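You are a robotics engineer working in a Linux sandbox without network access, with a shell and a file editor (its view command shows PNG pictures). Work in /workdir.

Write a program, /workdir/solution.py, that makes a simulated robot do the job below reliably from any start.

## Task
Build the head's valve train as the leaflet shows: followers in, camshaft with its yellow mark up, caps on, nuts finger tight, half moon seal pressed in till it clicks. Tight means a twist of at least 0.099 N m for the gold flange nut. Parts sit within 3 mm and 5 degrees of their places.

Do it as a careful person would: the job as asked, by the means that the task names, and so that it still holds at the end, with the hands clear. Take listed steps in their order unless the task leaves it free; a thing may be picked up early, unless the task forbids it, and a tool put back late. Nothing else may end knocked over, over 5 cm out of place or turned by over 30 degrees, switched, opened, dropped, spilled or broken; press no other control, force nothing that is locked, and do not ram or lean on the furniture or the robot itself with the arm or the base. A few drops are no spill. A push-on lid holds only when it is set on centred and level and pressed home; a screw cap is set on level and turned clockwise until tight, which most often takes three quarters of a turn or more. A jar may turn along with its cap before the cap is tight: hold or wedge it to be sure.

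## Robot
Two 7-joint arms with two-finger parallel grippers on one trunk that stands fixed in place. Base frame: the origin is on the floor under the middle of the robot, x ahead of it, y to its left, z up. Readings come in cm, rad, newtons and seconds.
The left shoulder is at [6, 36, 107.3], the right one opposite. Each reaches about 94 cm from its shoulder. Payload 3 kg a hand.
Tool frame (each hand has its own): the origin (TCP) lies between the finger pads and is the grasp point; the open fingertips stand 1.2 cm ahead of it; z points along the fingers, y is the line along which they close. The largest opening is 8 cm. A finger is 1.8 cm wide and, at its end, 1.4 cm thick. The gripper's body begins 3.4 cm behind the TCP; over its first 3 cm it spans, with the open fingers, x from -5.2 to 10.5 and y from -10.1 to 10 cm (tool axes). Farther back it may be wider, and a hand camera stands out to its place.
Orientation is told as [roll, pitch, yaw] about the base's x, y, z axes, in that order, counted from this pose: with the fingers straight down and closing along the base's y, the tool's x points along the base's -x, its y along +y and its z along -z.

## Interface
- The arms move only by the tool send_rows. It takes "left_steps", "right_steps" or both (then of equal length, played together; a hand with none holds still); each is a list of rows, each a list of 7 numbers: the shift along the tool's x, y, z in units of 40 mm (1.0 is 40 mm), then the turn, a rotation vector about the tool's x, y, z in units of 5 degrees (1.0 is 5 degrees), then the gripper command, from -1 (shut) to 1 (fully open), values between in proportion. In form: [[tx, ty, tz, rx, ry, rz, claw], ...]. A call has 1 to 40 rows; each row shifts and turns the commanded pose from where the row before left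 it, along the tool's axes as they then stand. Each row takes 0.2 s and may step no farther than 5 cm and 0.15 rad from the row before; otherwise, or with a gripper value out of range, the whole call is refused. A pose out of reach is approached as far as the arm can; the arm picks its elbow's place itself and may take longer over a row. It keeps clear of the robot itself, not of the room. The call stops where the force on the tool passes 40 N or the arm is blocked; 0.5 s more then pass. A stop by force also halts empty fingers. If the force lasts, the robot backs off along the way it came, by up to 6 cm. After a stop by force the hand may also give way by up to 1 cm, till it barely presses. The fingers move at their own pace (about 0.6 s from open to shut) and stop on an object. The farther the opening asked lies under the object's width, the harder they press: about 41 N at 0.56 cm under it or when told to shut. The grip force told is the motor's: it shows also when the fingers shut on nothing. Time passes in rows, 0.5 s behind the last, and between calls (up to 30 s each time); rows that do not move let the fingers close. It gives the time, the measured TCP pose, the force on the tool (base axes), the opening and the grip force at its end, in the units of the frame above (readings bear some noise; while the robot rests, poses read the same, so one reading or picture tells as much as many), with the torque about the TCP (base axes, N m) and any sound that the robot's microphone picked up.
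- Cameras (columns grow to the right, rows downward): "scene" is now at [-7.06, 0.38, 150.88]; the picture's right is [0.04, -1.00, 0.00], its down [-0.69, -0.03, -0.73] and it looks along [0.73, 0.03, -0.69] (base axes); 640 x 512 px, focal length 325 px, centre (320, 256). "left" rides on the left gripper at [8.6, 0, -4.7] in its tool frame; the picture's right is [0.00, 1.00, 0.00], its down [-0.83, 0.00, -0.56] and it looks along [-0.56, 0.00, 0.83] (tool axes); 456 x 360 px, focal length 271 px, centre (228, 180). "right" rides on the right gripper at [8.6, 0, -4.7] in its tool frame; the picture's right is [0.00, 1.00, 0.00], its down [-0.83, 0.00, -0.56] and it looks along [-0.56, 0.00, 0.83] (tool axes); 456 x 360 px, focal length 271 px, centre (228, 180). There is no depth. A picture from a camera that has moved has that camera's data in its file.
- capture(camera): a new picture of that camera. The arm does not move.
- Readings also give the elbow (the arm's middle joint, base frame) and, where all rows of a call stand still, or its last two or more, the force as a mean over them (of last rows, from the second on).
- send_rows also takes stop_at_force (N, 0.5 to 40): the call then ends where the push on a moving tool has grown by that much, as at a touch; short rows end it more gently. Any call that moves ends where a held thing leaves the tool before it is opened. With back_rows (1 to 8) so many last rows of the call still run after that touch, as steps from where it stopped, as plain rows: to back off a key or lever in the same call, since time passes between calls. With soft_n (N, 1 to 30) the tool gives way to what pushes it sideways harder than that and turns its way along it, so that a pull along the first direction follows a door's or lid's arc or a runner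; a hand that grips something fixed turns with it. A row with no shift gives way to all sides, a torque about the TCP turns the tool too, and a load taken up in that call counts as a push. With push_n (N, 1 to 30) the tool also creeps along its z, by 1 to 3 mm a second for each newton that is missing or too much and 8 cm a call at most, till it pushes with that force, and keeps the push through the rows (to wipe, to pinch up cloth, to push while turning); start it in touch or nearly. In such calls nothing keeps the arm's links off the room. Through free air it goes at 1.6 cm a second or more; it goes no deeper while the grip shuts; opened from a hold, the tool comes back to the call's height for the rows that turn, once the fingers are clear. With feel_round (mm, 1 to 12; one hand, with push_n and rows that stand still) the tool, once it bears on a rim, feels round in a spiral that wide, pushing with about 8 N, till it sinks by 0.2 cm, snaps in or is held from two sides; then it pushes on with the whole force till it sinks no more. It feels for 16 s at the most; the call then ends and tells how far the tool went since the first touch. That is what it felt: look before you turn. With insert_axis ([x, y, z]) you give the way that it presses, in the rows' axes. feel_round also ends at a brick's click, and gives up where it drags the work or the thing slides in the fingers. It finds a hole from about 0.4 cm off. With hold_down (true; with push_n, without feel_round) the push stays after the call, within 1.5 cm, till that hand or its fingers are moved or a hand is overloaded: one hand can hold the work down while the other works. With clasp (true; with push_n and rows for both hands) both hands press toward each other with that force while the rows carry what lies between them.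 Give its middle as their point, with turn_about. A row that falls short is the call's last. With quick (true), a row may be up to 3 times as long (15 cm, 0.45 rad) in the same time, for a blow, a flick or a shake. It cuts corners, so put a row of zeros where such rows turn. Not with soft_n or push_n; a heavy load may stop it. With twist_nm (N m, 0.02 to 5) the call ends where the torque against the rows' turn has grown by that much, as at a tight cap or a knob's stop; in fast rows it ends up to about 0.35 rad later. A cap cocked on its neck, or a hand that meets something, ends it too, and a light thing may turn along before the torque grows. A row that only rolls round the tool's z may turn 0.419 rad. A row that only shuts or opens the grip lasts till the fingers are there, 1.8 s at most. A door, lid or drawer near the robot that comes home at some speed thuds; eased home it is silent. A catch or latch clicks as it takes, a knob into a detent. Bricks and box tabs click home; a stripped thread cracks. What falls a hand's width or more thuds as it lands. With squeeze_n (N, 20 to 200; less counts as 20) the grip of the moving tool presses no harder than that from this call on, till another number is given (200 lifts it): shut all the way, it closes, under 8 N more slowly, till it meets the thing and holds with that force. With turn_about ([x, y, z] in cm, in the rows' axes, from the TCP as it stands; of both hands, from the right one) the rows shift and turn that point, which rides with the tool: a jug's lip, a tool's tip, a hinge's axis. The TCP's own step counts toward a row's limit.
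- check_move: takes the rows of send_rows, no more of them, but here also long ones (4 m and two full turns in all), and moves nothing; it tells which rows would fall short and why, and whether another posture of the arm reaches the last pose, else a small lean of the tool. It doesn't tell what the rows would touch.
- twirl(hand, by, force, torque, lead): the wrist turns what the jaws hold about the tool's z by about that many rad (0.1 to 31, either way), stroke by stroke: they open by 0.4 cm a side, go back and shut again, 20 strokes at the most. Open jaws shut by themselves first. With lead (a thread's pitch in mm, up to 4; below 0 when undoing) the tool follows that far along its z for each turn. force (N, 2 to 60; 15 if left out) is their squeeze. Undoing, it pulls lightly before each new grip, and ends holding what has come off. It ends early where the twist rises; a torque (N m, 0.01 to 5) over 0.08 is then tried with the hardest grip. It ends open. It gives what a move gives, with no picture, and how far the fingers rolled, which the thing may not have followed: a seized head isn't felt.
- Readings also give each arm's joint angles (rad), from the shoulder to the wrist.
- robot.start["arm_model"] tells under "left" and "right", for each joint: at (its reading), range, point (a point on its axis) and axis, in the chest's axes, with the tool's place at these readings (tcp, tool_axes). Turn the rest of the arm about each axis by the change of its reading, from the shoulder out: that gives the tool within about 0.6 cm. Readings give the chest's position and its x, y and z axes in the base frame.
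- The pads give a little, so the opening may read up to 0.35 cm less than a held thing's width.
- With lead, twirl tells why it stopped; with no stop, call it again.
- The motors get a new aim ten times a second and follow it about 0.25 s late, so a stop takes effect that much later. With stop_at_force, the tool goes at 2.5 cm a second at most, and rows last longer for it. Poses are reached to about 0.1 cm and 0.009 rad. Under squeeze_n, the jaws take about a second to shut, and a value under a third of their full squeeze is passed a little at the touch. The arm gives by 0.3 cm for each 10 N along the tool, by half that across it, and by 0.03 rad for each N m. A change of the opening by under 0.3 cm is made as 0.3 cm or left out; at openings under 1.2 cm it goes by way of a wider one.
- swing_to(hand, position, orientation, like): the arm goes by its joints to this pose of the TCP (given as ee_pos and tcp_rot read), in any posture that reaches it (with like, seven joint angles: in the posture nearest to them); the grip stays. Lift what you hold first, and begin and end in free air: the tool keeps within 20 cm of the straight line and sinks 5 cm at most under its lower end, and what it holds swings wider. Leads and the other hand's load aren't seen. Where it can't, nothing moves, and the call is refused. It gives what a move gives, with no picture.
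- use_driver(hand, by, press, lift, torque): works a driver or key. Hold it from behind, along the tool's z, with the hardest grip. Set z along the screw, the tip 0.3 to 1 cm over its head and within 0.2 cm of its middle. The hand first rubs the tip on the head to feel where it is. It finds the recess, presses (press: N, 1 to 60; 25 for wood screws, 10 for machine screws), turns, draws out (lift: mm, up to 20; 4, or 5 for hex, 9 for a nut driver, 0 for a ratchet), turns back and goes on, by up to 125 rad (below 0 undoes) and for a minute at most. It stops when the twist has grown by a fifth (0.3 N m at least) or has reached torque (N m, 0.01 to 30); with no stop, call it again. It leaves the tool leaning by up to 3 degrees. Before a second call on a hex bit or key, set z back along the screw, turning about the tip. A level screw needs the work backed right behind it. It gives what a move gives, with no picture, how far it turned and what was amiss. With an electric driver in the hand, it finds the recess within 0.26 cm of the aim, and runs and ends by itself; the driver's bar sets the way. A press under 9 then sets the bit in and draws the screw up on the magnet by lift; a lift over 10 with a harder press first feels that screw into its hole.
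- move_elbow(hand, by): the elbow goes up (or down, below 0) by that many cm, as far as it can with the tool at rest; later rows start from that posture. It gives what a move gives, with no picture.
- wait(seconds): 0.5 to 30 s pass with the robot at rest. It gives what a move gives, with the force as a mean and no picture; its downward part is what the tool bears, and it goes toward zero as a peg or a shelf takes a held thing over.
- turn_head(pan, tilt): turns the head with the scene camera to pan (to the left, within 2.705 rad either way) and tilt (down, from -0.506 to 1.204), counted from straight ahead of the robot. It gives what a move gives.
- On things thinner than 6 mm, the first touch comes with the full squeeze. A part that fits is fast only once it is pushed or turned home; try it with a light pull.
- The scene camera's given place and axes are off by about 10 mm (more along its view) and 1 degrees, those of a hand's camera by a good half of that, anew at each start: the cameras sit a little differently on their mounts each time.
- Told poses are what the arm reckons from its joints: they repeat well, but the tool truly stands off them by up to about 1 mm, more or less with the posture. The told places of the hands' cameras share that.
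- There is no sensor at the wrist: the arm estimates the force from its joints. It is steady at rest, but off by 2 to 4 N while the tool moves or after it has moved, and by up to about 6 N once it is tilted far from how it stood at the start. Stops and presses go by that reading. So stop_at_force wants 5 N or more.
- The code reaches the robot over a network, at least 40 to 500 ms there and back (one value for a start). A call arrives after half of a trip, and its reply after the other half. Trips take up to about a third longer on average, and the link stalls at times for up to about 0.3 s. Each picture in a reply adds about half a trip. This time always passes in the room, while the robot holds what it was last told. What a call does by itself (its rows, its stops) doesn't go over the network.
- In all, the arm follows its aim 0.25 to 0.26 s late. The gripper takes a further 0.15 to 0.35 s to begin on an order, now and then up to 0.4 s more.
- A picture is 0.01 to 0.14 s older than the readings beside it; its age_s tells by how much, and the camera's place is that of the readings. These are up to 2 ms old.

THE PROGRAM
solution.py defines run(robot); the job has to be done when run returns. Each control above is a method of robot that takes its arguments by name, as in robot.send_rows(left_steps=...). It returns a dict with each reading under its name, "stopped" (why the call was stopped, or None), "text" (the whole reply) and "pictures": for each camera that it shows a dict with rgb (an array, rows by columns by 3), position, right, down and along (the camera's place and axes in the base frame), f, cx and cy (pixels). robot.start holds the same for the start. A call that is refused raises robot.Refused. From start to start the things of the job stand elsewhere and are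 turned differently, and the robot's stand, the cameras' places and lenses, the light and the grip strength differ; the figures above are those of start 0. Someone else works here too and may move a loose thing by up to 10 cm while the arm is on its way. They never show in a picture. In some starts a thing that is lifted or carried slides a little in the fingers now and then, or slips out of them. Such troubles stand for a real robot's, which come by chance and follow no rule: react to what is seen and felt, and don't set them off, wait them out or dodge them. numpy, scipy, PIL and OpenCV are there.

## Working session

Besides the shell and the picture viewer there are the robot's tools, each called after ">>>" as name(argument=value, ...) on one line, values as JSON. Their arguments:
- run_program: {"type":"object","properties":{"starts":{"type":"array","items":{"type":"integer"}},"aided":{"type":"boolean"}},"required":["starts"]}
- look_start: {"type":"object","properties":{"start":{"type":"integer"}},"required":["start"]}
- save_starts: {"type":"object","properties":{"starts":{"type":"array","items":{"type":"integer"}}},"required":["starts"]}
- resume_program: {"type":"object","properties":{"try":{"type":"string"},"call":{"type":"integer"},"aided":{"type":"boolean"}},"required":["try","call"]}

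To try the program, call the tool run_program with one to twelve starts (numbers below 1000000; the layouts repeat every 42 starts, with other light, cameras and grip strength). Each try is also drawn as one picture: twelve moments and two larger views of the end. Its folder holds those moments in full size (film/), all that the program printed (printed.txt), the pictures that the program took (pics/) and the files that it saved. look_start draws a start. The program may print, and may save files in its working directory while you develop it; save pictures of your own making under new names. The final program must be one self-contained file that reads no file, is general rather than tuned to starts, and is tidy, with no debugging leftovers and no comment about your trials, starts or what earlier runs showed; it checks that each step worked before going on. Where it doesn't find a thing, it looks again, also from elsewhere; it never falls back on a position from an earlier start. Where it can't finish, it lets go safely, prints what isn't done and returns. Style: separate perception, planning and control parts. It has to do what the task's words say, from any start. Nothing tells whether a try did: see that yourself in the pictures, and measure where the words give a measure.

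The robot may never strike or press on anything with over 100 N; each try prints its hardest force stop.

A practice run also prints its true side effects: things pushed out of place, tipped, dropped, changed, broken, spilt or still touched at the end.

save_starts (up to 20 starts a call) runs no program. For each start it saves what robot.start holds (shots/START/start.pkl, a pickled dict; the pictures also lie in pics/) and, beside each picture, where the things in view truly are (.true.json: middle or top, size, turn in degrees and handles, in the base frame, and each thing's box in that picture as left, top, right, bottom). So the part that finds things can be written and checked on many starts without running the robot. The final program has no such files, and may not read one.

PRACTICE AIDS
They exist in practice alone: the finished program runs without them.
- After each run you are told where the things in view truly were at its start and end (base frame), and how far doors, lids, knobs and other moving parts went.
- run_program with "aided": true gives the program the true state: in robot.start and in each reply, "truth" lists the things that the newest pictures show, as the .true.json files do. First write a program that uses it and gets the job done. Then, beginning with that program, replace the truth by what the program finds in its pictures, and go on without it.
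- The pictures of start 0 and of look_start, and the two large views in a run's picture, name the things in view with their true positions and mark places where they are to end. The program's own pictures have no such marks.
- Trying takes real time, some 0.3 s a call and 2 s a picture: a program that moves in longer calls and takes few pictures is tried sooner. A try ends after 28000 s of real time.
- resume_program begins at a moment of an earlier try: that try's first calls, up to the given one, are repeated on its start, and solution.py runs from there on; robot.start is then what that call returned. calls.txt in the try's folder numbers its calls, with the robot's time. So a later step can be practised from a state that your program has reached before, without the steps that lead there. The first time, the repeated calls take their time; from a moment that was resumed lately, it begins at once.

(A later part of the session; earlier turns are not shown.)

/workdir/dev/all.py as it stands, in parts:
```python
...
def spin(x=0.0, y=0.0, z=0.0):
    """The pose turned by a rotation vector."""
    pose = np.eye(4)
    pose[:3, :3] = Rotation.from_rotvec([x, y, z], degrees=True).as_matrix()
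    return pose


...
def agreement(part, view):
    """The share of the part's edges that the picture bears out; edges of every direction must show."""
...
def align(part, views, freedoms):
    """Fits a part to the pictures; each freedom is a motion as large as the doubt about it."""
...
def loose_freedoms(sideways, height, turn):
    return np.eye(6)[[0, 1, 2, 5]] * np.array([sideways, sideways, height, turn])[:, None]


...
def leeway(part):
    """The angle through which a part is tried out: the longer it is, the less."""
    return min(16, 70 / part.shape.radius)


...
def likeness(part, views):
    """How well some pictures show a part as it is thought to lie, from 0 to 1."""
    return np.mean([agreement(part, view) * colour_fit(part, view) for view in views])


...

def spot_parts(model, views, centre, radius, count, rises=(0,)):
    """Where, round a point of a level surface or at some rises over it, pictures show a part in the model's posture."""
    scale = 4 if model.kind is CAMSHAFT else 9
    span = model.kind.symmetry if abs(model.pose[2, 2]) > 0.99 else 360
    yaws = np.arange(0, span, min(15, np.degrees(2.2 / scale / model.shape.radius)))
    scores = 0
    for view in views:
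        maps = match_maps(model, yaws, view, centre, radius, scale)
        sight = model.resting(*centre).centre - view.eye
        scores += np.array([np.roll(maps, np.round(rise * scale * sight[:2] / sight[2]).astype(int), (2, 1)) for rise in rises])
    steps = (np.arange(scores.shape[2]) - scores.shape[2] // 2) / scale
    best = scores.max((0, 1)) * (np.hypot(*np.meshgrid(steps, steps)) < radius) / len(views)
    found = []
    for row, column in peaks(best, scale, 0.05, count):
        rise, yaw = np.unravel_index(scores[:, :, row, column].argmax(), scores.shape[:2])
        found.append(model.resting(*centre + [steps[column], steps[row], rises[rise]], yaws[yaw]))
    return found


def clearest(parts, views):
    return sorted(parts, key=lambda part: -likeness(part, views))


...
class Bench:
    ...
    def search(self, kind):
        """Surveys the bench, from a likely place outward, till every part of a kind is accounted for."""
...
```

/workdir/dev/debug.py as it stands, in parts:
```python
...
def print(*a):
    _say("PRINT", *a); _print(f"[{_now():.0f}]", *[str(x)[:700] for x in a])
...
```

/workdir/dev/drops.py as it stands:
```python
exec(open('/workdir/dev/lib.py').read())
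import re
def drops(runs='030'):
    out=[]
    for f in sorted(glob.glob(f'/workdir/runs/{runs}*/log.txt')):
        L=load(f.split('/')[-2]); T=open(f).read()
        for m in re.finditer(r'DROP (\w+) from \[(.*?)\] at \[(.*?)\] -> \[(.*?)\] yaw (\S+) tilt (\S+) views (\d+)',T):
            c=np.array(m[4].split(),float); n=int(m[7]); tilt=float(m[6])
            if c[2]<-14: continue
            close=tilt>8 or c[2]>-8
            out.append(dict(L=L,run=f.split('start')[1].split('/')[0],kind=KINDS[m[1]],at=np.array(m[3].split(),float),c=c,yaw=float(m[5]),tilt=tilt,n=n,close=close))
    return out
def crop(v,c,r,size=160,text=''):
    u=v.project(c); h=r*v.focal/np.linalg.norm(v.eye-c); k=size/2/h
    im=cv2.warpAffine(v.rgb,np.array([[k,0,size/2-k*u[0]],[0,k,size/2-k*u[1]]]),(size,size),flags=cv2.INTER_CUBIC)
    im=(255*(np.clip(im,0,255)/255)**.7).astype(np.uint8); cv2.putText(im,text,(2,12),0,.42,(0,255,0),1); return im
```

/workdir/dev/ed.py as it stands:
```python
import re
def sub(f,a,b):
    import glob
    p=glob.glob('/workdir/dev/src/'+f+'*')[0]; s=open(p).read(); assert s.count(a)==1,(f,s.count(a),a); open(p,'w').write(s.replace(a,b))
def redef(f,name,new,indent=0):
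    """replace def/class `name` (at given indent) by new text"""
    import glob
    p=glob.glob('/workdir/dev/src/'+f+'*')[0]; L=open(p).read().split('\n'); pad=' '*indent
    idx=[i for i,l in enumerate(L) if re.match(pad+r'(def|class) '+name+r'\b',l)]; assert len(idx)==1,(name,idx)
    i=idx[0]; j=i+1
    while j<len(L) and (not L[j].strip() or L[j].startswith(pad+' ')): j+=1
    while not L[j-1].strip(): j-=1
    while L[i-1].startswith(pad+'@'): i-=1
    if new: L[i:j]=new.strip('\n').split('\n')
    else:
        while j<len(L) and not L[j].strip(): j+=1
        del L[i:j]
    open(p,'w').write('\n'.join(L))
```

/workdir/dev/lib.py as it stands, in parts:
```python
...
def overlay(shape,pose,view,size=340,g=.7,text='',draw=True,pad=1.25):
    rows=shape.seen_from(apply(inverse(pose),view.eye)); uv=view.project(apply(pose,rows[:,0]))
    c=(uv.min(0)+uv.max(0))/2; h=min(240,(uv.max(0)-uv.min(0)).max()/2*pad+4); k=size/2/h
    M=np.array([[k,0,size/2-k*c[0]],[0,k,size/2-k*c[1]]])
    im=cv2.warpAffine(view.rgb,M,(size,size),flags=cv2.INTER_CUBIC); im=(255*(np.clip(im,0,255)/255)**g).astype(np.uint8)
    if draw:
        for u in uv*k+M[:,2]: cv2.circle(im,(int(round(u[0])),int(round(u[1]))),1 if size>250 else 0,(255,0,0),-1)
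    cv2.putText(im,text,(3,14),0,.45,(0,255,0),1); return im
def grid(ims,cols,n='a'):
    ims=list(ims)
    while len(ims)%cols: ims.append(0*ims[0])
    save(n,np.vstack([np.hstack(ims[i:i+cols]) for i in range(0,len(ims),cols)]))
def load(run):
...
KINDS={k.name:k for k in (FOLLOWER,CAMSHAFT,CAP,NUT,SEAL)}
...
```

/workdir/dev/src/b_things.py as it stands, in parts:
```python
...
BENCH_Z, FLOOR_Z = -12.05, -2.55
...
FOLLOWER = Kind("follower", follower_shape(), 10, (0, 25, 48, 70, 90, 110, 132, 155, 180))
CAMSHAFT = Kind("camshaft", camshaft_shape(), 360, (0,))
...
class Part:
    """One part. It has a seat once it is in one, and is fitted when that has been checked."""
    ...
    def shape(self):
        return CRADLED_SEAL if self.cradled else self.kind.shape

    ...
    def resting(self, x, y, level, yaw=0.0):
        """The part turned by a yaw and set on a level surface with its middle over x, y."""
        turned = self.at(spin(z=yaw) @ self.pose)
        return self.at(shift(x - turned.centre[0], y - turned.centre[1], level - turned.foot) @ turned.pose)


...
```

```bash
cd /workdir; cat > /tmp/t3.py <<'E'
import re,glob,numpy as np,sys
for f in sorted(glob.glob('/workdir/runs/%s_*/log.txt'%sys.argv[1])):
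    L=open(f).read().split('\n'); false=[]
    print(f.split('/')[-2])
    for i,l in enumerate(L):
        if 'DROP' in l: print('  ',re.sub(' +',' ',l))
        if 'IDENT' in l:
            sc=next(float(re.search(r'\[([\d.]+),',x[10:])[1]) for x in L[i:] if '< inspect' in x)
            m=re.search(r'IDENT \w+ \[(.*?)\] \[(.*?)\] -> (?:\[(.*?)\] tilt (\d+)|None) TRUE (.*)',l)
            pt=np.array(m[1].split(),float); tr=[(np.array(a.split(),float),float(b)) for a,b in re.findall(r"'\[(.*?)\] tilt (\S+?)'",m[5])]
            tr=[t for t in tr if not(abs(t[0][2]+3.08)<.15 and t[1]==0) and not (t[1]==0 and abs(t[0][2]+9.75)<.1)]
            if tr:
                c=np.array(m[3].split(),float) if m[3] else None; t=min(tr,key=lambda t:np.linalg.norm(t[0]-pt))
                print('    ',l[:9],m[2].split(',')[0],'true',t[0].round(1),t[1],'off',(pt-t[0])[:2].round(1),'err',None if c is None else (c-t[0]).round(1),m[4],sc)
            else: false.append(sc)
    print('   false:',len(false),sorted(false)[::-1][:8])
E
python /tmp/t3.py 031 | cut -c1-130
```

```text
031_start0
   [ 158.0] DROP follower from [-15.09 22.27 -9.66] at [ -0.34 -10.05 7.03]
     [  204.8] 24 true [ 0.  -6.8 -1.7] 58.0 off [-0.3 -0.4] err [ 0.   0.1 -0.1] 57 1.378
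     [  279.2] 31 true [-21.6  18.7 -10.8] 0.0 off [ 1.6 -1.2] err [0.  0.3 0.1] 3 1.528
   [ 527.4] DROP follower from [-20.24 17. -10.71] at [-14.78 12.95 7.16]
     [ 2950.6] 297 true [-17.7  17.  -10.8] 0.0 off [-2.4  0.6] err [ 0.1 -0.   0. ] 2 1.604
     [ 3040.9] 306 true [-17.9  16.9 -10.8] 0.0 off [0.2 0.1] err [-0.   0.   0.1] 0 1.437
   [ 3144.6] DROP follower from [-8.29 27.95 -9.67] at [-0.99 8.53 7.6 ]
     [ 3165.7] 319 true [ 0.3 12.5 -1.8] 46.0 off [ 0.2 -0.4] err [-0.   0.  -0.1] 44 1.49
     [ 3198.1] 325 true [ 0.3 12.5 -1.8] 46.0 off [ 0.1 -0.3] err [-0.   0.  -0.1] 45 1.48
     [ 3230.8] 331 true [ 0.3 12.5 -1.8] 46.0 off [ 0.1 -0.3] err [0.7 0.8 0.3] 7 0.741
     [ 3365.3] 347 true [ 0.2 12.4 -1.8] 46.0 off [0.5 1.4] err [1.2 1.  0.6] 15 0.673
     [ 3405.7] 352 true [ 0.3 12.5 -1.8] 46.0 off [-2.4 -0.7] err [-0.2 -0.1 -1.1] 93 0.615
     [ 3578.9] 369 true [ 0.3 12.5 -1.8] 46.0 off [-0.6 -3.6] err [-0.1 -5.3 -0.1] 22 0.615
     [ 3720.0] 385 true [ 0.3 12.5 -1.8] 46.0 off [-0.6 -3.5] err [-0.5 -5.7  0.1] 158 0.736
     [ 3809.6] 396 true [ 0.3 12.5 -1.8] 46.0 off [ 0.1 -0.5] err [-0.5 -0.2 -1.3] 90 0.678
     [ 4203.9] 435 true [ 0.2 12.4 -1.8] 46.0 off [0.5 1.4] err [ 0.4  0.1 -1.4] 174 0.736
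     [ 4242.6] 440 true [ 0.3 12.5 -1.8] 46.0 off [-2.3 -0.7] err [-4.4  0.9  1.4] 91 0.75
     [ 4432.6] 460 true [ 0.3 12.5 -1.8] 46.0 off [-0.4 -3.6] err [-0.3 -5.6  0.4] 173 0.724
     [ 4519.9] 471 true [ 0.3 12.5 -1.8] 46.0 off [ 0.2 -0.4] err [0.9 0.9 0.4] 0 0.667
     [ 4716.0] 493 true [ 0.2 12.4 -1.8] 46.0 off [0.5 1.4] err [1.2 1.  0.6] 14 0.678
     [ 4754.0] 498 true [ 0.3 12.5 -1.8] 46.0 off [-2.4 -0.7] err [-4.4  0.9  1.7] 74 0.736
     [ 4864.6] 509 true [ 0.2 12.4 -1.8] 39.0 off [0.6 1.5] err [0.9 0.9 0.5] 5 0.833
     [ 4930.5] 517 true [ 0.2 12.4 -1.8] 39.0 off [0.6 1.4] err [0.9 0.8 0.4] 6 0.883
     [ 4995.3] 525 true [ 0.2 12.4 -1.8] 39.0 off [0.6 1.5] err [1.2 1.3 2. ] 72 0.537
     [ 5034.5] 530 true [ 0.3 12.5 -1.8] 39.0 off [-2.4 -0.7] err [-4.5  0.9  0.6] 98 0.609
     [ 5306.6] 558 true [ 0.3 12.5 -1.8] 39.0 off [-0.5 -3.6] err [-0.4 -2.3  0.3] 96 0.557
     [ 5447.4] 574 true [ 0.3 12.5 -1.8] 39.0 off [-0.6 -3.6] err [-0.3 -5.6  0.4] 172 0.703
     [ 5569.9] 590 true [ 0.3 12.5 -1.8] 39.0 off [0.3 0.2] err [1.  1.3 1.8] 79 0.582
     [ 5833.9] 619 true [ 0.3 12.5 -1.8] 39.0 off [-2.4 -0.7] err [-0.4 -0.2 -1. ] 92 0.495
     [ 5997.3] 636 true [ 0.3 12.5 -1.8] 39.0 off [ 0.2 -0. ] err [1.  1.2 2. ] 80 0.576
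     [ 6143.0] 652 true [ 0.3 12.5 -1.8] 39.0 off [-2.3 -0.8] err [-2.8  1.   1.6] 92 0.5
     [ 6195.2] 658 true [ 0.3 12.5 -1.8] 39.0 off [-0.6 -3.6] err [-0.3 -5.6  0.4] 172 0.729
     [ 6394.2] 683 true [ 0.3 12.5 -1.8] 39.0 off [ 0.2 -0.1] err [1.1 1.2 1.9] 81 0.57
     [ 6541.1] 699 true [ 0.3 12.5 -1.8] 39.0 off [-2.4 -0.7] err [-4.6  0.7  0.2] 93 0.507
     [ 6651.4] 710 true [ 0.3 12.5 -1.8] 39.0 off [-0.5 -3.6] err [-0.2 -5.5  1.4] 112 0.497
     [ 6989.3] 740 true [ 0.3 12.5 -1.8] 39.0 off [-0.3 -3.6] err [-0.5 -2.8  1.6] 91 0.496
     [ 7132.3] 756 true [ 0.3 12.5 -1.8] 39.0 off [ 0.2 -0. ] err [-0.3 -2.3  0.2] 90 0.623
     [ 7528.4] 795 true [ 0.3 12.5 -1.8] 39.0 off [-2.3 -0.7] err [-0.5 -0.2 -1. ] 91 0.512
     [ 7687.4] 812 true [ 0.2 12.4 -1.8] 39.0 off [0.6 1.5] err [1.2 1.2 2. ] 72 0.558
     [ 7726.2] 817 true [ 0.3 12.5 -1.8] 39.0 off [-2.4 -0.7] err [-0.4 -0.2 -1.1] 94 0.527
     [ 8074.3] 851 true [ 0.3 12.5 -1.8] 39.0 off [-0.7 -3.5] err [-0.7 -1.6  3.7] 161 0.482
     [ 8196.2] 864 true [ 0.2 12.4 -1.8] 39.0 off [0.6 1.4] err [3.4 0.8 2.5] 69 0.549
     [ 8235.9] 869 true [ 0.3 12.5 -1.8] 39.0 off [-2.4 -0.7] err [-0.3 -0.2 -1.2] 95 0.584
     [ 8513.4] 897 true [ 0.3 12.5 -1.8] 39.0 off [-0.5 -3.6] err [-0.4 -2.2  0.8] 90 0.493
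     [ 8839.6] 934 true [ 0.3 12.5 -1.8] 39.0 off [-0.6 -3.6] err [-0.7 -2.2  0.8] 107 0.519
     [ 8927.4] 945 true [ 0.3 12.5 -1.8] 39.0 off [ 0.3 -0. ] err [-0.3 -2.3  0.2] 91 0.632
     [ 9132.2] 967 true [ 0.3 12.5 -1.8] 39.0 off [-2.4 -0.7] err [-0.3 -0.3 -1. ] 25 0.471
     [ 9233.3] 978 true [ 0.2 12.4 -1.8] 39.0 off [0.6 1.4] err [3.4 0.8 2.5] 69 0.533
     [ 9272.3] 983 true [ 0.3 12.5 -1.8] 39.0 off [-2.3 -0.7] err [-3.2  1.   1.7] 93 0.483
     [ 9605.2] 1017 true [ 0.3 12.5 -1.8] 39.0 off [-0.6 -3.5] err [-0.5 -2.2  0.9] 90 0.48
   false: 123 [0.884, 0.859, 0.734, 0.729, 0.725, 0.713, 0.707, 0.694]
031_start1
   [ 181.8] DROP follower from [-17.17 22.91 -9.7 ] at [ 0.05 -12.19 2.33]
     [  236.7] 24 true [ -0.3 -12.4  -1.8] 136.0 off [-0.5  0.3] err [ 0. -0. -0.] 138 0.938
     [  304.4] 30 true [ -0.3 -12.4  -1.8] 136.0 off [-0.5  0.3] err [ 0. -0. -0.] 138 0.989
     [  372.9] 36 true [ -0.3 -12.4  -1.8] 136.0 off [-0.4  0.3] err [0.2 0.3 1.3] 70 0.477
     [  554.0] 54 true [ -0.3 -12.4  -1.8] 136.0 off [0.5 3. ] err [0.3 5.4 0.7] 54 0.549
     [  799.5] 78 true [ -0.3 -12.4  -1.8] 136.0 off [-0.5  0.3] err [-0.1  2.7  2.8] 75 0.506
     [  897.2] 89 true [ -0.3 -12.4  -1.8] 136.0 off [0.4 3.2] err [0.3 3.4 0.5] 85 0.622
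     [ 1203.5] 105 true [ -0.2 -12.5  -1.8] 165.0 off [-0.5  0.4] err [-0.1 -1.2 -0.1] 132 0.583
     [ 1332.1] 116 true [ -0.2 -12.5  -1.8] 165.0 off [0.4 3.1] err [0.2 5.5 0.6] 54 0.6
     [ 1546.7] 137 true [ -0.2 -12.5  -1.8] 165.0 off [-0.5  0.4] err [-0.1 -1.2 -0.1] 133 0.558
   [ 2259.1] DROP follower from [-14.57 -16.3 -10.97] at [-12.18 -17.35 -0.14]
     [ 2320.0] 207 true [ -7.5 -19.2 -10.3] 25.0 off [-0.4  0.2] err [-0. -0.  0.] 23 1.588
   [ 2352.0] DROP follower from [ -7.49 -19.22 -10.28] at [ -7.51 -19.36 -4.8 ]
     [ 2415.7] 214 true [ -7.6 -17.3 -10.6] 90.0 off [-1.3  0.7] err [-0.  -0.1 -0. ] 89 0.72
   false: 33 [0.818, 0.506, 0.424, 0.421, 0.391, 0.364, 0.35, 0.346]
031_start14
   [ 170.6] DROP follower from [-8.81 21.97 -9.62] at [-6.6 17.61 7.15]
     [  245.4] 24 true [-20.3  20.1 -10.5] 90.0 off [ 1.4 -1.1] err [-0.5  0.2  0.2] 91 0.608
     [  325.3] 36 true [-20.2  20.1 -10.6] 90.0 off [-1.7 -1.2] err [-0.1 -0.2  0.7] 90 0.588
     [  491.1] 48 true [-20.3  20.1 -10.5] 90.0 off [-0.4 -2.1] err [-0.5  0.1  0.2] 90 0.634
   [ 531.8] DROP follower from [-20.78 20.19 -10.36] at [-20.03 20.51 -6.46]
     [  782.6] 80 true [-15.6  28.1 -10.6] 90.0 off [ 0.9 -0.5] err [-0.5 -0.7  0.6] 93 0.627
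     [  839.5] 86 true [-15.6  28.1 -10.6] 90.0 off [-0.9 -0.6] err [-0.5 -0.6  0.4] 110 0.548
     [ 1002.4] 103 true [-15.6  28.1 -10.6] 90.0 off [ 1.6 -2.2] err [-0.5 -0.4  0.4] 111 0.585
     [ 1075.9] 110 true [-15.7  28.1 -10.5] 90.0 off [ 0.3 -2.6] err [-0.2 -0.6  0.2] 90 0.539
     [ 1337.5] 142 true [-15.7  28.1 -10.5] 90.0 off [ 0.3 -2.7] err [-0.3 -0.4  0. ] 90 0.518
     [ 1416.3] 153 true [-15.6  28.1 -10.6] 90.0 off [ 1.7 -2.3] err [-0.1 -0.6  0.2] 159 0.485
     [ 1503.5] 165 true [-15.6  28.1 -10.6] 90.0 off [-0.9 -0.6] err [-0.8 -1.   0.7] 90 0.573
     [ 1642.1] 177 true [-15.1  21.6 -10.7] 180.0 off [-0.6  0.4] err [ 0.   0.  -0.2] 175 1.155
   [ 1739.5] DROP follower from [-15.09 21.55 -11.16] at [-15.25 22.75 -5.56]
     [ 1787.9] 187 true [-13.2  21.5 -10.8] 180.0 off [ 1.1 -1.4] err [-0. -0. -0.] 176 1.272
     [ 1873.4] 194 true [-15.   27.3 -10.5] 90.0 off [0.8 0.9] err [-0.2 -0.2 -0.2] 79 0.69
     [ 1916.4] 200 true [-14.9  27.3 -10.6] 90.0 off [ 0.3 -1.6] err [-0.4  0.3  0.1] 90 0.562
   [ 2281.1] DROP follower from [-15.2 27.11 -10.78] at [-15.65 25.88 -6.45]
     [ 2315.0] 243 true [-16.8  23.6 -10.8] 0.0 off [-0.2 -0.1] err [0.1 0.2 0.3] 13 1.273
   [ 2346.7] DROP follower from [-16.71 23.83 -10.52] at [-16.72 23.69 -7.07]
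     [ 2391.3] 250 true [-16.1  23.1 -10.8] 0.0 off [-0.3 -0. ] err [-0.1  0.   0.2] 0 1.362
   [ 2618.7] DROP follower from [-1.38 26.65 -9.7 ] at [-1.43 26.66 4.22]
   [ 2710.9] DROP follower from [-1.6 26.58 -9.74] at [-14.97 25.74 -3.72]
     [ 2759.6] 280 true [-13.3  33.1 -10.6] 90.0 off [-1.7 -1.8] err [-0.  0.  0.] 90 0.919
     [ 2826.8] 287 true [-14.8  25.  -10.5] 90.0 off [-0.7 -1. ] err [-0.2 -0.2 -0.1] 76 0.559
     [ 2960.5] 298 true [-14.7  25.  -10.6] 90.0 off [ 2.1 -0.7] err [-0.1 -0.  -0.1] 89 0.839
   [ 2987.8] DROP follower from [-14.82 24.98 -10.7 ] at [-14.77 25.57 -6.98]
     [ 3404.1] 351 true [-14.8  25.  -10.6] 90.0 off [ 1.1 -1.4] err [ 1.  -0.5  0.4] 93 0.521
     [ 3465.7] 357 true [-14.8  25.  -10.6] 90.0 off [-0.9 -2.3] err [-0.1 -0.2  1.2] 93 0.551
     [ 4189.8] 435 true [-14.8  25.  -10.6] 90.0 off [ 1.6 -1.3] err [-0.1  0.  -0.1] 90 0.829
     [ 4263.0] 442 true [-14.1  28.4 -10.7] 0.0 off [-0.5  1.8] err [-0.1 -0.2  0. ] 6 1.418
   [ 4297.5] DROP follower from [-14.25 28.24 -10.63] at [-14.32 28.3 3.38]
     [ 4410.9] 461 true [-13.2  23.1 -10.5] 90.0 off [ 2.8 -2.8] err [ 0.6 -1.5  1.5] 154 0.436
     [ 4484.7] 468 true [-13.1  23.1 -10.6] 90.0 off [1.4 0.8] err [-0.5  0.6  1.3] 104 0.54
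     [ 4889.8] 516 true [-13.1  23.1 -10.6] 90.0 off [1.4 0.6] err [ 0.3 -1.   0.4] 90 0.477
     [ 5280.9] 560 true [-13.2  23.1 -10.5] 90.0 off [ 2.8 -2.7] err [ 0.6 -1.4  1.3] 157 0.413
     [ 5355.4] 567 true [-13.1  23.1 -10.6] 90.0 off [1.4 0.7] err [-0.2  0.6  0.3] 93 0.502
     [ 5758.0] 615 true [-13.1  23.1 -10.6] 90.0 off [1.4 0.6] err [0.5 0.7 0.6] 71 0.489
     [ 6275.7] 670 true [-13.1  23.1 -10.6] 90.0 off [1.3 0.7] err [0.5 0.7 0.6] 70 0.464
     [ 6704.2] 719 true [-13.2  23.1 -10.5] 90.0 off [ 2.3 -2.8] err [ 0.2 -1.9  1.5] 78 0.406
     [ 6749.9] 724 true [-13.1  23.1 -10.6] 90.0 off [1.6 1.5] err [-0.5  0.6  1.1] 110 0.502
     [ 7093.9] 761 true [-13.1  23.1 -10.6] 90.0 off [1.4 0.5] err [-0.5  0.6  1.1] 104 0.5
     [ 7605.9] 818 true [-13.1  23.1 -10.6] 90.0 off [1.3 0.5] err [-0.1 -0.  -0. ] 89 0.753
   false: 100 [1.437, 1.025, 0.938, 0.894, 0.881, 0.871, 0.818, 0.786]
031_start16
   [ 189.9] DROP follower from [-6.64 25.54 -9.58] at [ 0.25 -10.33 6.8 ]
     [  227.7] 26 true [ 0.1 -6.5 -1.8] 42.0 off [-1.3 -0.6] err [ 0.1 -0.1  0. ] 40 1.304
   [ 254.1] DROP follower from [ 0.2 -6.56 -1.81] at [ 0.71 -6.17 7.93]
     [  291.8] 33 true [-0.1 -6.9 -1.7] 64.0 off [-1.8 -1. ] err [ 0.  -0.1  0.1] 64 1.106
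     [  357.9] 40 true [-14.7  19.5 -10.8] 0.0 off [ 0.4 -1.5] err [0.  0.  0.1] 0 1.4
   [ 547.6] DROP follower from [ 5.16 27.99 -9.63] at [-0.01 -2.7 9.05]
     [  573.0] 57 true [-0.2 -2.5 -1.8] 12.0 off [-1.2 -0.1] err [ 0.1 -0.1  0.1] 11 1.579
   [ 623.8] DROP follower from [-0.16 -2.65 -1.69] at [-0.34 -2.47 5.76]
     [  648.5] 66 true [-0.2 -2.4 -1.8] 17.0 off [-1.7  0.9] err [ 0.1 -0.1  0.1] 16 1.457
   [ 682.9] DROP follower from [-0.03 -2.46 -1.78] at [-12.21 18.12 -3.21]
   false: 81 [0.887, 0.885, 0.857, 0.628, 0.627, 0.618, 0.61, 0.566]
031_start21
   [ 222.2] DROP follower from [-16.53 27.47 -9.67] at [-16.48 21.22 -6.55]
   [ 318.1] DROP follower from [-16.58 21.17 -9.69] at [-0.06 -6.95 6.99]
     [  372.0] 37 true [-0.2 -7.1 -1.8] 161.0 off [-0.6 -0.4] err [0.  0.1 0. ] 155 1.299
     [  439.9] 43 true [-0.2 -7.1 -1.8] 161.0 off [-0.2  1.2] err [ 0.   0.1 -0. ] 158 1.277
     [  508.4] 49 true [-0.2 -7.1 -1.8] 161.0 off [-0.2  1.2] err [-0.7 -0.8  1.8] 136 0.606
     [  701.8] 71 true [-0.2 -7.1 -1.8] 161.0 off [-0.2  1.3] err [ 0.   3.9 -0.2] 131 0.532
     [  857.2] 88 true [-0.2 -7.1 -1.8] 161.0 off [-0.6 -0.4] err [ 0.4 -1.9  0.1] 80 0.609
     [  975.6] 99 true [-0.2 -7.1 -1.8] 161.0 off [-0.6 -0.4] err [-0.2 -1.  -0.7] 149 0.679
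     [ 1091.0] 110 true [-0.2 -7.1 -1.8] 161.0 off [-0.6 -0.4] err [-0.8 -0.8  1.7] 132 0.626
     [ 1273.9] 127 true [-0.2 -7.1 -1.8] 161.0 off [-0.6 -0.4] err [-0.8 -0.2  0.6] 142 0.587
     [ 1453.7] 144 true [-0.2 -7.1 -1.8] 161.0 off [-0.6 -0.4] err [ 0.4 -1.9  0.1] 80 0.607
     [ 1898.3] 188 true [-0.2 -7.1 -1.8] 161.0 off [-0.2  1.2] err [ 0.6  3.6 -1.5] 42 0.456
     [ 2488.8] 243 true [-0.2 -7.1 -1.8] 161.0 off [-0.2  1.2] err [ 0.5  3.5 -1.4] 43 0.46
     [ 2618.0] 255 true [-0.2 -7.1 -1.8] 161.0 off [-0.6 -0.4] err [ 0.4 -1.9  0.1] 80 0.638
     [ 2972.6] 290 true [-0.2 -7.1 -1.8] 161.0 off [-0.6 -0.4] err [-0.8 -0.8  1.7] 133 0.592
     [ 3135.2] 307 true [-0.2 -7.1 -1.8] 161.0 off [-0.2  1.2] err [-0.7 -0.8  1.8] 138 0.593
     [ 3604.4] 352 true [-0.2 -7.1 -1.8] 161.0 off [-0.2  1.2] err [-0.4 -0.4  1.1] 0 0.474
     [ 3800.0] 369 true [-0.2 -7.1 -1.8] 161.0 off [-0.6 -0.4] err [-0.2 -1.  -0.5] 145 0.647
     [ 4131.3] 402 true [-0.2 -7.1 -1.8] 161.0 off [-0.6 -0.4] err [-0.7 -0.8  1.6] 132 0.593
     [ 4545.4] 441 true [-0.2 -7.1 -1.8] 161.0 off [-0.3  1.3] err [-0.1  3.9 -0.4] 124 0.523
     [ 5152.2] 496 true [-0.2 -7.1 -1.8] 161.0 off [-0.3  1.2] err [ 0.5  3.6 -1.4] 42 0.474
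     [ 5346.1] 513 true [-0.2 -7.1 -1.8] 161.0 off [-0.6 -0.4] err [-0.2 -1.9  0.9] 110 0.508
     [ 5679.4] 546 true [-0.2 -7.1 -1.8] 161.0 off [-0.6 -0.4] err [-0.2 -1.9  0.9] 110 0.502
     [ 5901.0] 568 true [-0.2 -7.1 -1.8] 161.0 off [-0.3  1.2] err [-0.5  3.2 -0.8] 155 0.388
     [ 6374.1] 613 true [-0.2 -7.1 -1.8] 161.0 off [-0.6 -0.4] err [-0.3 -1.9  0.9] 111 0.497
     [ 6537.6] 630 true [-0.2 -7.1 -1.8] 161.0 off [-0.2  1.3] err [-0.   4.  -0.1] 139 0.589
   false: 92 [1.546, 0.937, 0.929, 0.876, 0.866, 0.86, 0.579, 0.556]
031_start7
   [ 214.8] DROP follower from [-14.75 20.65 -9.63] at [-20.24 16.48 -7.08]
     [  243.6] 27 true [-21.2  15.6 -10.8] 0.0 off [-0.1 -0.2] err [ 0. -0.  0.] 2 1.57
   [ 495.6] DROP follower from [-3.15 27.62 -9.64] at [-3.13 27.61 5.23]
   [ 559.8] DROP follower from [-3.18 27.5 -9.67] at [-3.22 27.55 0.28]
     [  595.4] 61 true [-5.9 26.7 -9.2] 90.0 off [-0.5 -1.2] err [0.  0.  0.1] 90 1.252
   [ 641.0] DROP follower from [-5.85 26.73 -9.09] at [-19.83 16.99 -4.34]
     [  684.0] 68 true [-22.6  12.5 -10.8] 0.0 off [-0.  -0.1] err [-0.1 -0.   0.1] 1 1.517
   [ 727.8] DROP follower from [-22.68 12.46 -10.6 ] at [-17.64 11.15 6.95]
     [ 2102.9] 216 true [-20.9 -37.6 -82.6] 90.0 off [ 0.1 -3.7] err [ 0.2 -1.8 73.5] 81 0.27
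     [ 2576.8] 260 true [-20.9 -37.6 -82.6] 90.0 off [ 0.  -3.6] err [ 0.2 -1.5 72.3] 90 0.267
     [ 2907.1] 291 true [-20.9 -37.6 -82.6] 90.0 off [ 0.1 -3.5] err [ 0.2 -5.4 72.6] 90 0.273
     [ 4854.9] 491 true [-20.9 -37.6 -82.6] 90.0 off [ 0.1 -3.4] err [ 0.2 -1.8 72.8] 90 0.283
     [ 5008.9] 504 true [-20.9 -37.6 -82.6] 90.0 off [ 0.2 -3.9] err [ 0.1 -2.1 72.7] 90 0.265
     [ 6083.7] 623 true [-20.9 -37.6 -82.6] 90.0 off [ 0.3 -3.8] err [ 0.1 -1.6 72.9] 90 0.287
     [ 7031.6] 719 true [-20.9 -37.6 -82.6] 90.0 off [ 0.1 -4. ] err [ 2.7 -4.1 72.7] 44 0.299
   false: 116 [1.662, 0.798, 0.702, 0.677, 0.67, 0.658, 0.651, 0.637]
```

```bash
cd /workdir; du -sh runs; df -h /workdir | tail -1; for f in runs/0{2,3}*/log.txt; do grep -n "left the tool" $f | while IFS=: read n rest; do echo "$(echo $f | cut -d/ -f2) $(sed -n "$((n-12)),${n}p" $f | grep "squeeze_n': [26][05]}" | tail -1 | sed -E 's/ +/ /g; s/\{.*\}//' | cut -c1-58) => $(echo $rest | sed -E 's/ +/ /g; s/gap.*\| row/row/' | cut -c1-95)"; done; done
```

```text
2.8G	runs
/dev/vda        252G  4.4G   77G   6% /
025_start5 [ 197.6] #91 right 3  (-15.20 20.83 -8.12 | -149.7 7.6 0.4 => [ 201.7] #94 right 31 {} (-15.26 20.79 4.68 | -149.8 7.8 0.4) row 7 (right hand): the held thin
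025_start5 [ 345.7] #164 left 3  (-3.52 22.29 -8.17 | -52.9 -8.0 -0.0 => [ 347.5] #166 left 5 {} (-3.51 22.32 -6.57 | -52.9 -8.0 -0.0) row 5 (left hand): the held thing
026_start5 [ 127.9] #56 right 3  (-15.16 20.62 -8.07 | 24.1 -11.0 0.1 => [ 132.2] #59 right 27 {} (-15.19 20.67 6.87 | 24.1 -11.0 0.1) row 8 (right hand): the held thin
027_start3  => [ 787.5] #340 right 20 {} (-3.71 -1.88 6.37 | 60.0 -15.0 0.0) row 3 (right hand): the held thin
027_start3  => [ 1404.9] #546 left 29 {} (-9.62 -11.22 5.76 | -2.1 -14.8 0.1) row 10 (left hand): the held thi
028_start20 [ 211.8] #80 right 3  (-7.65 20.74 -7.95 | 77.1 8.0 0.1) g => [ 215.3] #83 right 24 {} (-7.65 20.82 1.88 | 77.1 7.8 -0.1) row 5 (right hand): the held thing 
028_start20 [ 299.2] #115 left 3  (-1.32 26.71 -7.87 | -122.8 14.6 0.0 => [ 303.1] #118 left 30 {} (-1.37 26.71 4.52 | -122.9 14.6 0.0) row 6 (left hand): the held thing
028_start20 [ 422.3] #167 left 3  (-1.61 20.58 -7.89 | -62.8 -11.0 0.1 => [ 433.2] #171 left 41 {} (-7.39 26.96 -5.67 | 49.6 -10.9 0.1) row 40 (left hand): the held thin
028_start20 [ 523.7] #204 left 3  (4.61 26.44 -8.13 | -132.9 23.7 9.1) => [ 532.5] #207 left 29 {} (-7.47 26.88 -5.93 | -69.9 24.0 8.8) row 29 (left hand): the held thin
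028_start20 [ 562.0] #218 right 3  (-7.34 26.97 -8.03 | 77.0 -5.1 -0.1 => [ 566.8] #221 right 23 {} (-6.94 25.68 7.52 | 77.7 -5.1 0.1) row 10 (right hand): the held thin
028_start3 [ 138.2] #56 right 3  (-14.11 20.81 -7.82 | 17.2 -15.0 0.0 => [ 142.9] #59 right 26 {} (-11.27 13.98 7.74 | 32.2 -15.2 0.1) row 11 (right hand): the held thi
028_start6 [ 557.9] #216 left 3  (4.18 21.24 -7.85 | -62.6 -19.0 -0.1 => [ 562.9] #219 left 19 {} (1.21 14.87 6.28 | -82.2 -18.9 0.2) row 11 (left hand): the held thing
029_start20 [ 226.2] #86 right 3  (-7.66 20.78 -8.72 | 167.4 8.1 0.2)  => [ 230.1] #89 right 28 {} (-7.57 20.75 2.62 | 167.4 8.1 0.2) row 6 (right hand): the held thing 
029_start20 [ 541.5] #199 left 3  (4.67 26.49 -8.34 | -132.9 18.0 12.0 => [ 544.9] #202 left 37 {} (4.66 26.35 0.62 | -132.9 18.0 12.1) row 4 (left hand): the held thing
029_start26 [ 1353.0] #484 left 3  (-16.08 -18.41 -9.48 | 3.6 -11.3 0. => [ 1359.2] #487 left 24 {} (-4.45 2.51 6.32 | -44.7 -9.0 -0.5) row 16 (left hand): the held thin
029_start3 [ 213.4] #82 left 3  (-13.77 27.04 -8.73 | -52.9 5.3 0.1)  => [ 217.4] #85 left 12 {} (-20.00 16.68 -7.02 | -59.9 5.0 0.4) row 9 (left hand): the held thing 
029_start3 [ 456.1] #177 left 3  (-8.03 20.57 -7.96 | -22.7 -7.9 0.1) => [ 460.7] #180 left 27 {} (-7.77 19.96 7.78 | -25.4 -8.0 0.0) row 10 (left hand): the held thing
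031_start0 [ 2994.8] #833 right 3  (-17.82 16.81 -9.36 | -14.2 -9.6 0 => [ 2998.0] #836 right 23 {} (-17.80 16.90 -0.87 | -14.2 -9.7 0.8) row 4 (right hand): the held t
```

```bash
cd /workdir; cat >> dev/drops.py <<'E'
def idents(runs='031'):
    out=[]
    for f in sorted(glob.glob('/workdir/runs/%s*/log.txt'%runs)):
        T=open(f).read().split('\n'); L=load(f.split('/')[-2])
        for i,l in enumerate(T):
            if 'IDENT' not in l: continue
            sc=next(float(re.search(r'\[([\d.]+),',x[10:])[1]) for x in T[i:] if '< inspect' in x)
            m=re.search(r'IDENT (\w+) \[(.*?)\] \[(.*?)\] -> (?:\[(.*?)\] tilt (\d+)|None) TRUE (.*)',l)
            pt=np.array(m[2].split(),float); tr=[(np.array(a.split(),float),float(b)) for a,b in re.findall(r"'\[(.*?)\] tilt (\S+?)'",m[6])]
            vs=[int(v) for v in m[3].split(',')]; r=L['views'][vs[0]]; kind=KINDS[m[1]]
            parts=[Part(KINDS[n],p) for n,p,_ in r['parts']]
            tr=[t for t in tr if t[0][2]>-14 and not any(p.kind is kind and np.linalg.norm(p.centre-t[0])<.8 for p in parts)]
            t=min(tr,key=lambda t:np.linalg.norm(t[0]-pt)) if tr else (None,None)
            out.append(dict(L=L,run=f.split('/')[-2],kind=kind,pt=pt,vs=vs,c=t[0],tilt=t[1],score=sc,parts=parts,rest=r['rest'],got=np.array(m[4].split(),float) if m[4] else None))
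    return out
E
cat > /tmp/t4.py <<'E'
exec(open('/workdir/dev/drops.py').read())
D=idents(); ims=[]
print('false bench',sorted([d['score'] for d in D if d['c'] is None and d['pt'][2]<-6])[::-1][:12])
print('false head',sorted([d['score'] for d in D if d['c'] is None and d['pt'][2]>-6])[::-1][:12])
for run,v0 in [('031_start14',24),('031_start14',80),('031_start14',468),('031_start1',214),('031_start14',287)]:
    d=next(d for d in D if d['run']==run and d['vs'][0]==v0); V=d['L']['V']
    ims+=[crop(V[i],d['c'],3.2,240,f'{v0} {np.linalg.norm(V[i].eye-d["c"]):.0f}') for i in d['vs']]
grid(ims,5)
E
python /tmp/t4.py
```

```text
false bench [1.025, 0.887, 0.876, 0.818, 0.61, 0.572, 0.552, 0.544, 0.541, 0.529, 0.521, 0.506]
false head [0.938, 0.937, 0.929, 0.894, 0.885, 0.884, 0.881, 0.871, 0.866, 0.86, 0.859, 0.857]
```

View /workdir/view/a.png

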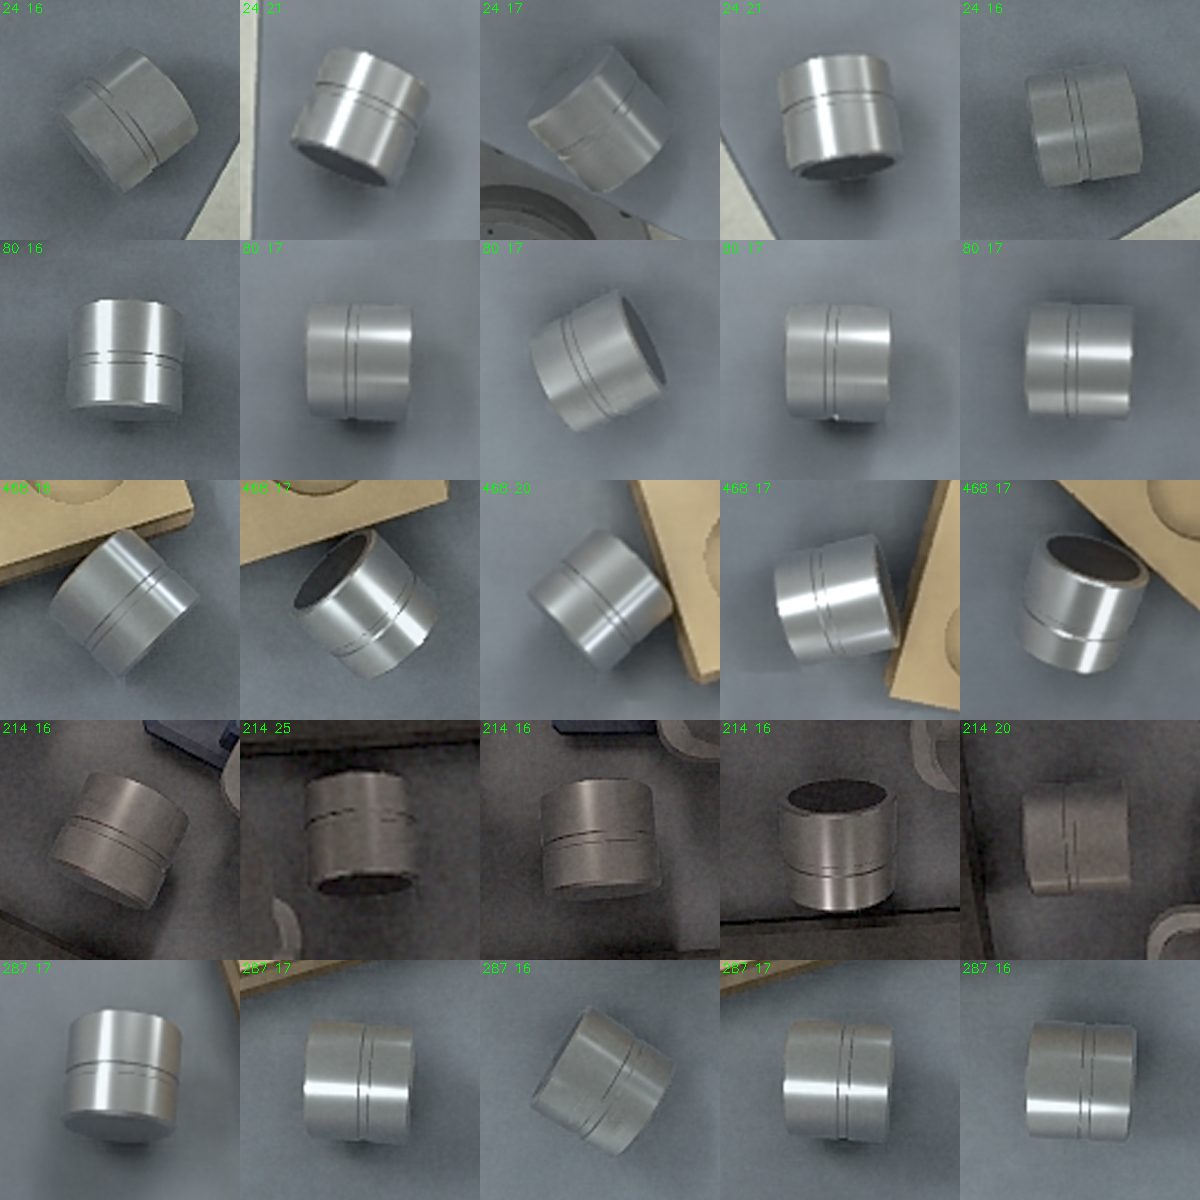

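```bash
cd /workdir; cat > /tmp/t5.py <<'E'
exec(open('/workdir/dev/drops.py').read())
D=idents(); ims=[]; out=[]
for run,v0 in [('031_start14',24),('031_start14',80),('031_start14',468),('031_start1',214),('031_start14',287),('031_start14',351),('031_start14',194),('031_start14',36)]:
    d=next(d for d in D if d['run']==run and d['vs'][0]==v0); V=d['L']['V']; views=[V[i] for i in d['vs']]
    c=[Part(FOLLOWER,spin(x=90)).resting(*d['c'][:2],BENCH_Z,yaw) for yaw in range(0,360,5)]
    c=[align(p,views,np.diag([.1,.1,.06,0,0,4])[[0,1,2,5]]) for p in clearest(c,views)[:4]]
    p=clearest(c,views)[0]
    print(v0,d['score'],'true',round(likeness(p,views)/.36,2),[round(agreement(p,v),2) for v in views],(p.centre-d['c']).round(2))
    out.append((run,v0,p.pose))
    if len(ims)<15: ims+=[overlay(p.shape,p.pose,v,size=260,pad=1.3) for v in views]
grid(ims,5); pickle.dump(out,open('/tmp/lying.pkl','wb'))
E
python /tmp/t5.py
```

```text
24 0.608 true 0.74 [np.float64(0.24), np.float64(0.36), np.float64(0.16), np.float64(0.35), np.float64(0.22)] [-0.07 -0.03  0.04]
80 0.627 true 0.75 [np.float64(0.12), np.float64(0.27), np.float64(0.44), np.float64(0.26), np.float64(0.26)] [-0.   -0.06 -0.01]
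468 0.54 true 0.81 [np.float64(0.25), np.float64(0.27), np.float64(0.23), np.float64(0.31), np.float64(0.39)] [-0.05 -0.03 -0.02]
214 0.72 true 0.72 [np.float64(0.23), np.float64(0.23), np.float64(0.24), np.float64(0.35), np.float64(0.25)] [-0.05 -0.06  0.01]
287 0.559 true 0.76 [np.float64(0.33), np.float64(0.25), np.float64(0.28), np.float64(0.26), np.float64(0.25)] [-0.03 -0.    0.02]
351 0.521 true 0.81 [np.float64(0.21), np.float64(0.25), np.float64(0.3), np.float64(0.39), np.float64(0.3)] [-0.08  0.    0.07]
194 0.69 true 0.81 [np.float64(0.12), np.float64(0.31), np.float64(0.41), np.float64(0.3), np.float64(0.31)] [-0.    0.01 -0.12]
36 0.588 true 0.75 [np.float64(0.15), np.float64(0.39), np.float64(0.21), np.float64(0.38), np.float64(0.21)] [-0.07 -0.09  0.07]
```

View /workdir/view/a.png

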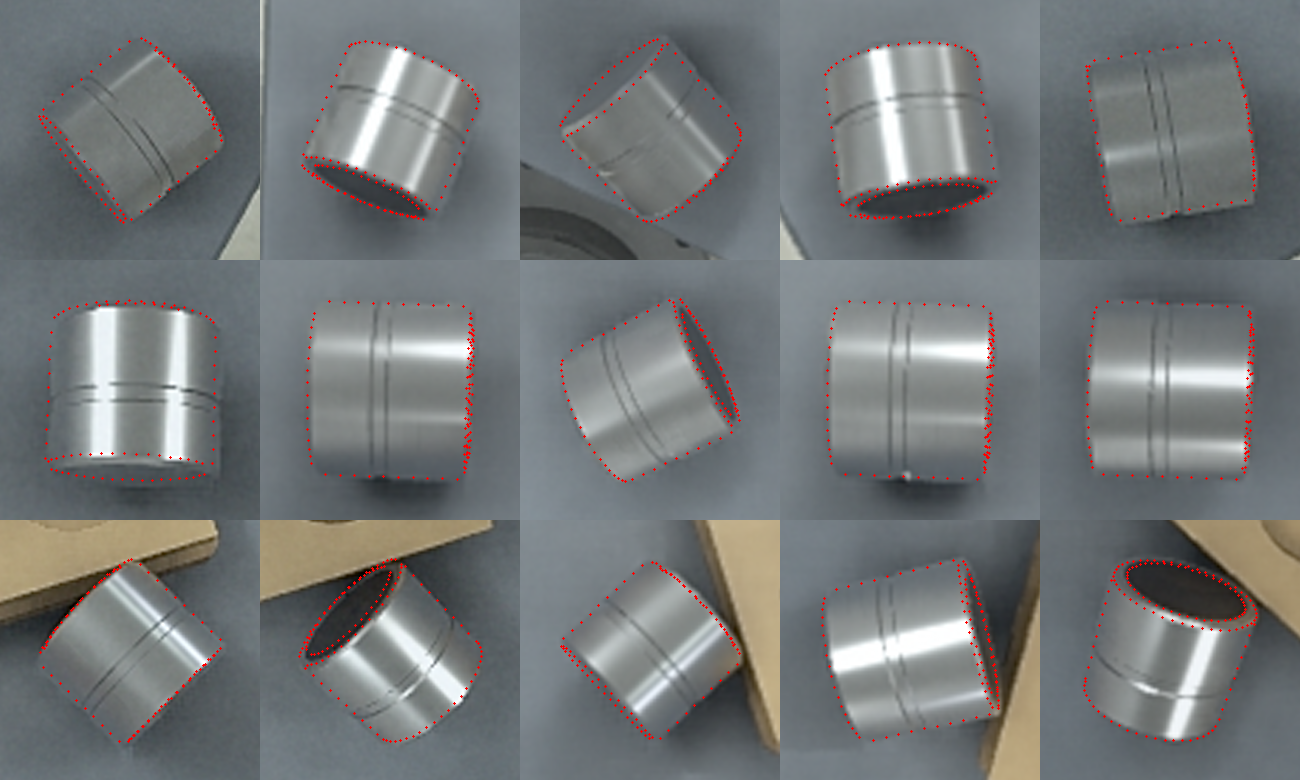

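```bash
cd /workdir; python - <<'E'
exec(open('dev/ed.py').read())
sub('d_','''def spot_parts(model, views, centre, radius, count, rises=(0,)):''','''def spot_parts(model, views, centre, radius, count, rises=(0,), detail=9):''')
sub('d_','''    scale = 4 if model.kind is CAMSHAFT else 9
''','''    scale = 4 if model.kind is CAMSHAFT else detail
''')
sub('d_','''np.degrees(2.2 / scale / model.shape.radius)''','''np.degrees(0.24 / min(model.shape.radius, 7.5))''')
E
cat > /tmp/t6.py <<'E'
exec(open('/workdir/dev/drops.py').read())
import time
D=idents(); detail=int(sys.argv[1]); count=int(sys.argv[2])
sel=[d for d in D if d['c'] is not None and d['tilt']==90 and np.linalg.norm((d['pt']-d['c'])[:2])<2.2][:14]
for d in sel:
    V=d['L']['V']; views=[V[i] for i in d['vs']]; model=Part(FOLLOWER,spin(x=90)); t=time.process_time()
    found=spot_parts(model,views,np.r_[d['pt'][:2],BENCH_Z],2.4,count,np.arange(0,1.7,.15),detail); t1=time.process_time()
    f2=[align(part, views, loose_freedoms(0.2, 0.2, 0.3 * leeway(part))) for part in found]
    print(d['run'][4:],d['vs'][0],d['score'],' | '.join('%.2f %.2f>%.2f %.2f'%(np.linalg.norm(p.centre-d['c']),likeness(p,views)/.36,np.linalg.norm(q.centre-d['c']),likeness(q,views)/.36) for p,q in zip(found,f2)),'%.1f %.1f'%(t1-t,time.process_time()-t1),flush=True)
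E
python /tmp/t6.py 9 3 > /tmp/o1 & python /tmp/t6.py 16 3 > /tmp/o2; wait; cat /tmp/o1 /tmp/o2
```

```text
start1 214 0.72 0.07 0.68>0.08 0.72 | 2.21 0.33>2.14 0.41 | 2.65 0.27>2.45 0.33 1.2 0.6
start14 24 0.608 0.51 0.43>0.63 0.60 | 3.09 0.21>3.14 0.24 1.2 0.5
start14 36 0.588 0.83 0.45>0.85 0.52 | 2.44 0.24>2.22 0.38 | 3.47 0.33>3.56 0.39 1.2 0.5
start14 48 0.634 0.39 0.62>0.47 0.64 | 2.87 0.27>3.05 0.34 | 4.39 0.21>4.41 0.30 1.2 0.6
start14 80 0.627 0.42 0.42>0.39 0.52 | 2.86 0.24>2.75 0.28 1.2 0.5
start14 86 0.548 1.02 0.55>1.04 0.58 1.3 0.3
start14 165 0.573 1.00 0.56>1.00 0.55 1.3 0.3
start14 194 0.69 0.66 0.54>0.44 0.66 | 2.70 0.28>2.61 0.32 | 3.46 0.17>3.32 0.22 1.2 0.9
start14 200 0.562 1.71 0.22>1.62 0.43 | 2.42 0.25>2.37 0.30 | 0.85 0.40>0.65 0.51 1.2 0.7
start14 287 0.559 0.90 0.34>1.16 0.47 | 2.72 0.28>2.66 0.31 1.2 0.4
start14 351 0.521 1.71 0.26>1.61 0.55 | 3.59 0.24>3.56 0.32 1.2 0.4
start14 435 0.829 0.10 0.73>0.09 0.84 | 2.70 0.37>2.62 0.40 | 3.68 0.29>3.60 0.32 1.2 0.6
start14 468 0.54 0.90 0.41>0.47 0.49 | 3.33 0.00>3.43 0.00 | 2.37 0.41>2.24 0.39 1.2 0.9
start14 516 0.477 0.88 0.40>0.51 0.48 | 3.36 0.00>3.46 0.00 | 2.86 0.36>2.96 0.34 1.3 0.9
start1 214 0.72 0.11 0.69>0.08 0.71 | 1.95 0.36>2.15 0.31 | 2.35 0.22>2.27 0.40 2.3 0.8
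start14 24 0.608 0.08 0.57>0.08 0.74 | 3.07 0.21>3.10 0.23 2.2 0.5
start14 36 0.588 0.13 0.65>0.09 0.73 | 3.19 0.32>3.20 0.36 2.2 0.3
start14 48 0.634 0.56 0.51>0.46 0.64 | 2.87 0.31>3.07 0.35 | 4.42 0.21>4.72 0.38 2.3 0.6
start14 80 0.627 0.99 0.52>1.09 0.63 | 2.64 0.29>2.68 0.28 2.3 0.4
start14 86 0.548 1.06 0.54>0.86 0.50 2.1 0.2
start14 165 0.573 1.03 0.53>1.09 0.56 | 1.56 0.28>1.76 0.38 | 2.88 0.15>3.10 0.21 2.2 0.6
start14 194 0.69 0.61 0.50>0.26 0.68 | 2.57 0.31>2.59 0.33 | 3.25 0.19>3.18 0.23 2.2 0.8
start14 200 0.562 2.47 0.29>2.64 0.31 | 3.04 0.21>3.14 0.29 | 4.07 0.14>4.07 0.17 2.4 0.7
start14 287 0.559 0.89 0.31>1.13 0.48 | 2.58 0.31>2.63 0.31 2.3 0.4
start14 351 0.521 0.21 0.66>0.13 0.80 2.3 0.2
start14 435 0.829 0.06 0.79>0.11 0.83 | 2.68 0.38>2.64 0.40 | 3.60 0.30>3.63 0.30 2.3 0.5
start14 468 0.54 0.08 0.81>0.06 0.81 | 3.31 0.00>3.43 0.00 | 4.01 0.00>4.12 0.00 2.1 0.6
start14 516 0.477 0.06 0.75>0.08 0.75 | 3.34 0.00>3.48 0.00 | 2.30 0.41>2.28 0.40 2.1 0.6
```

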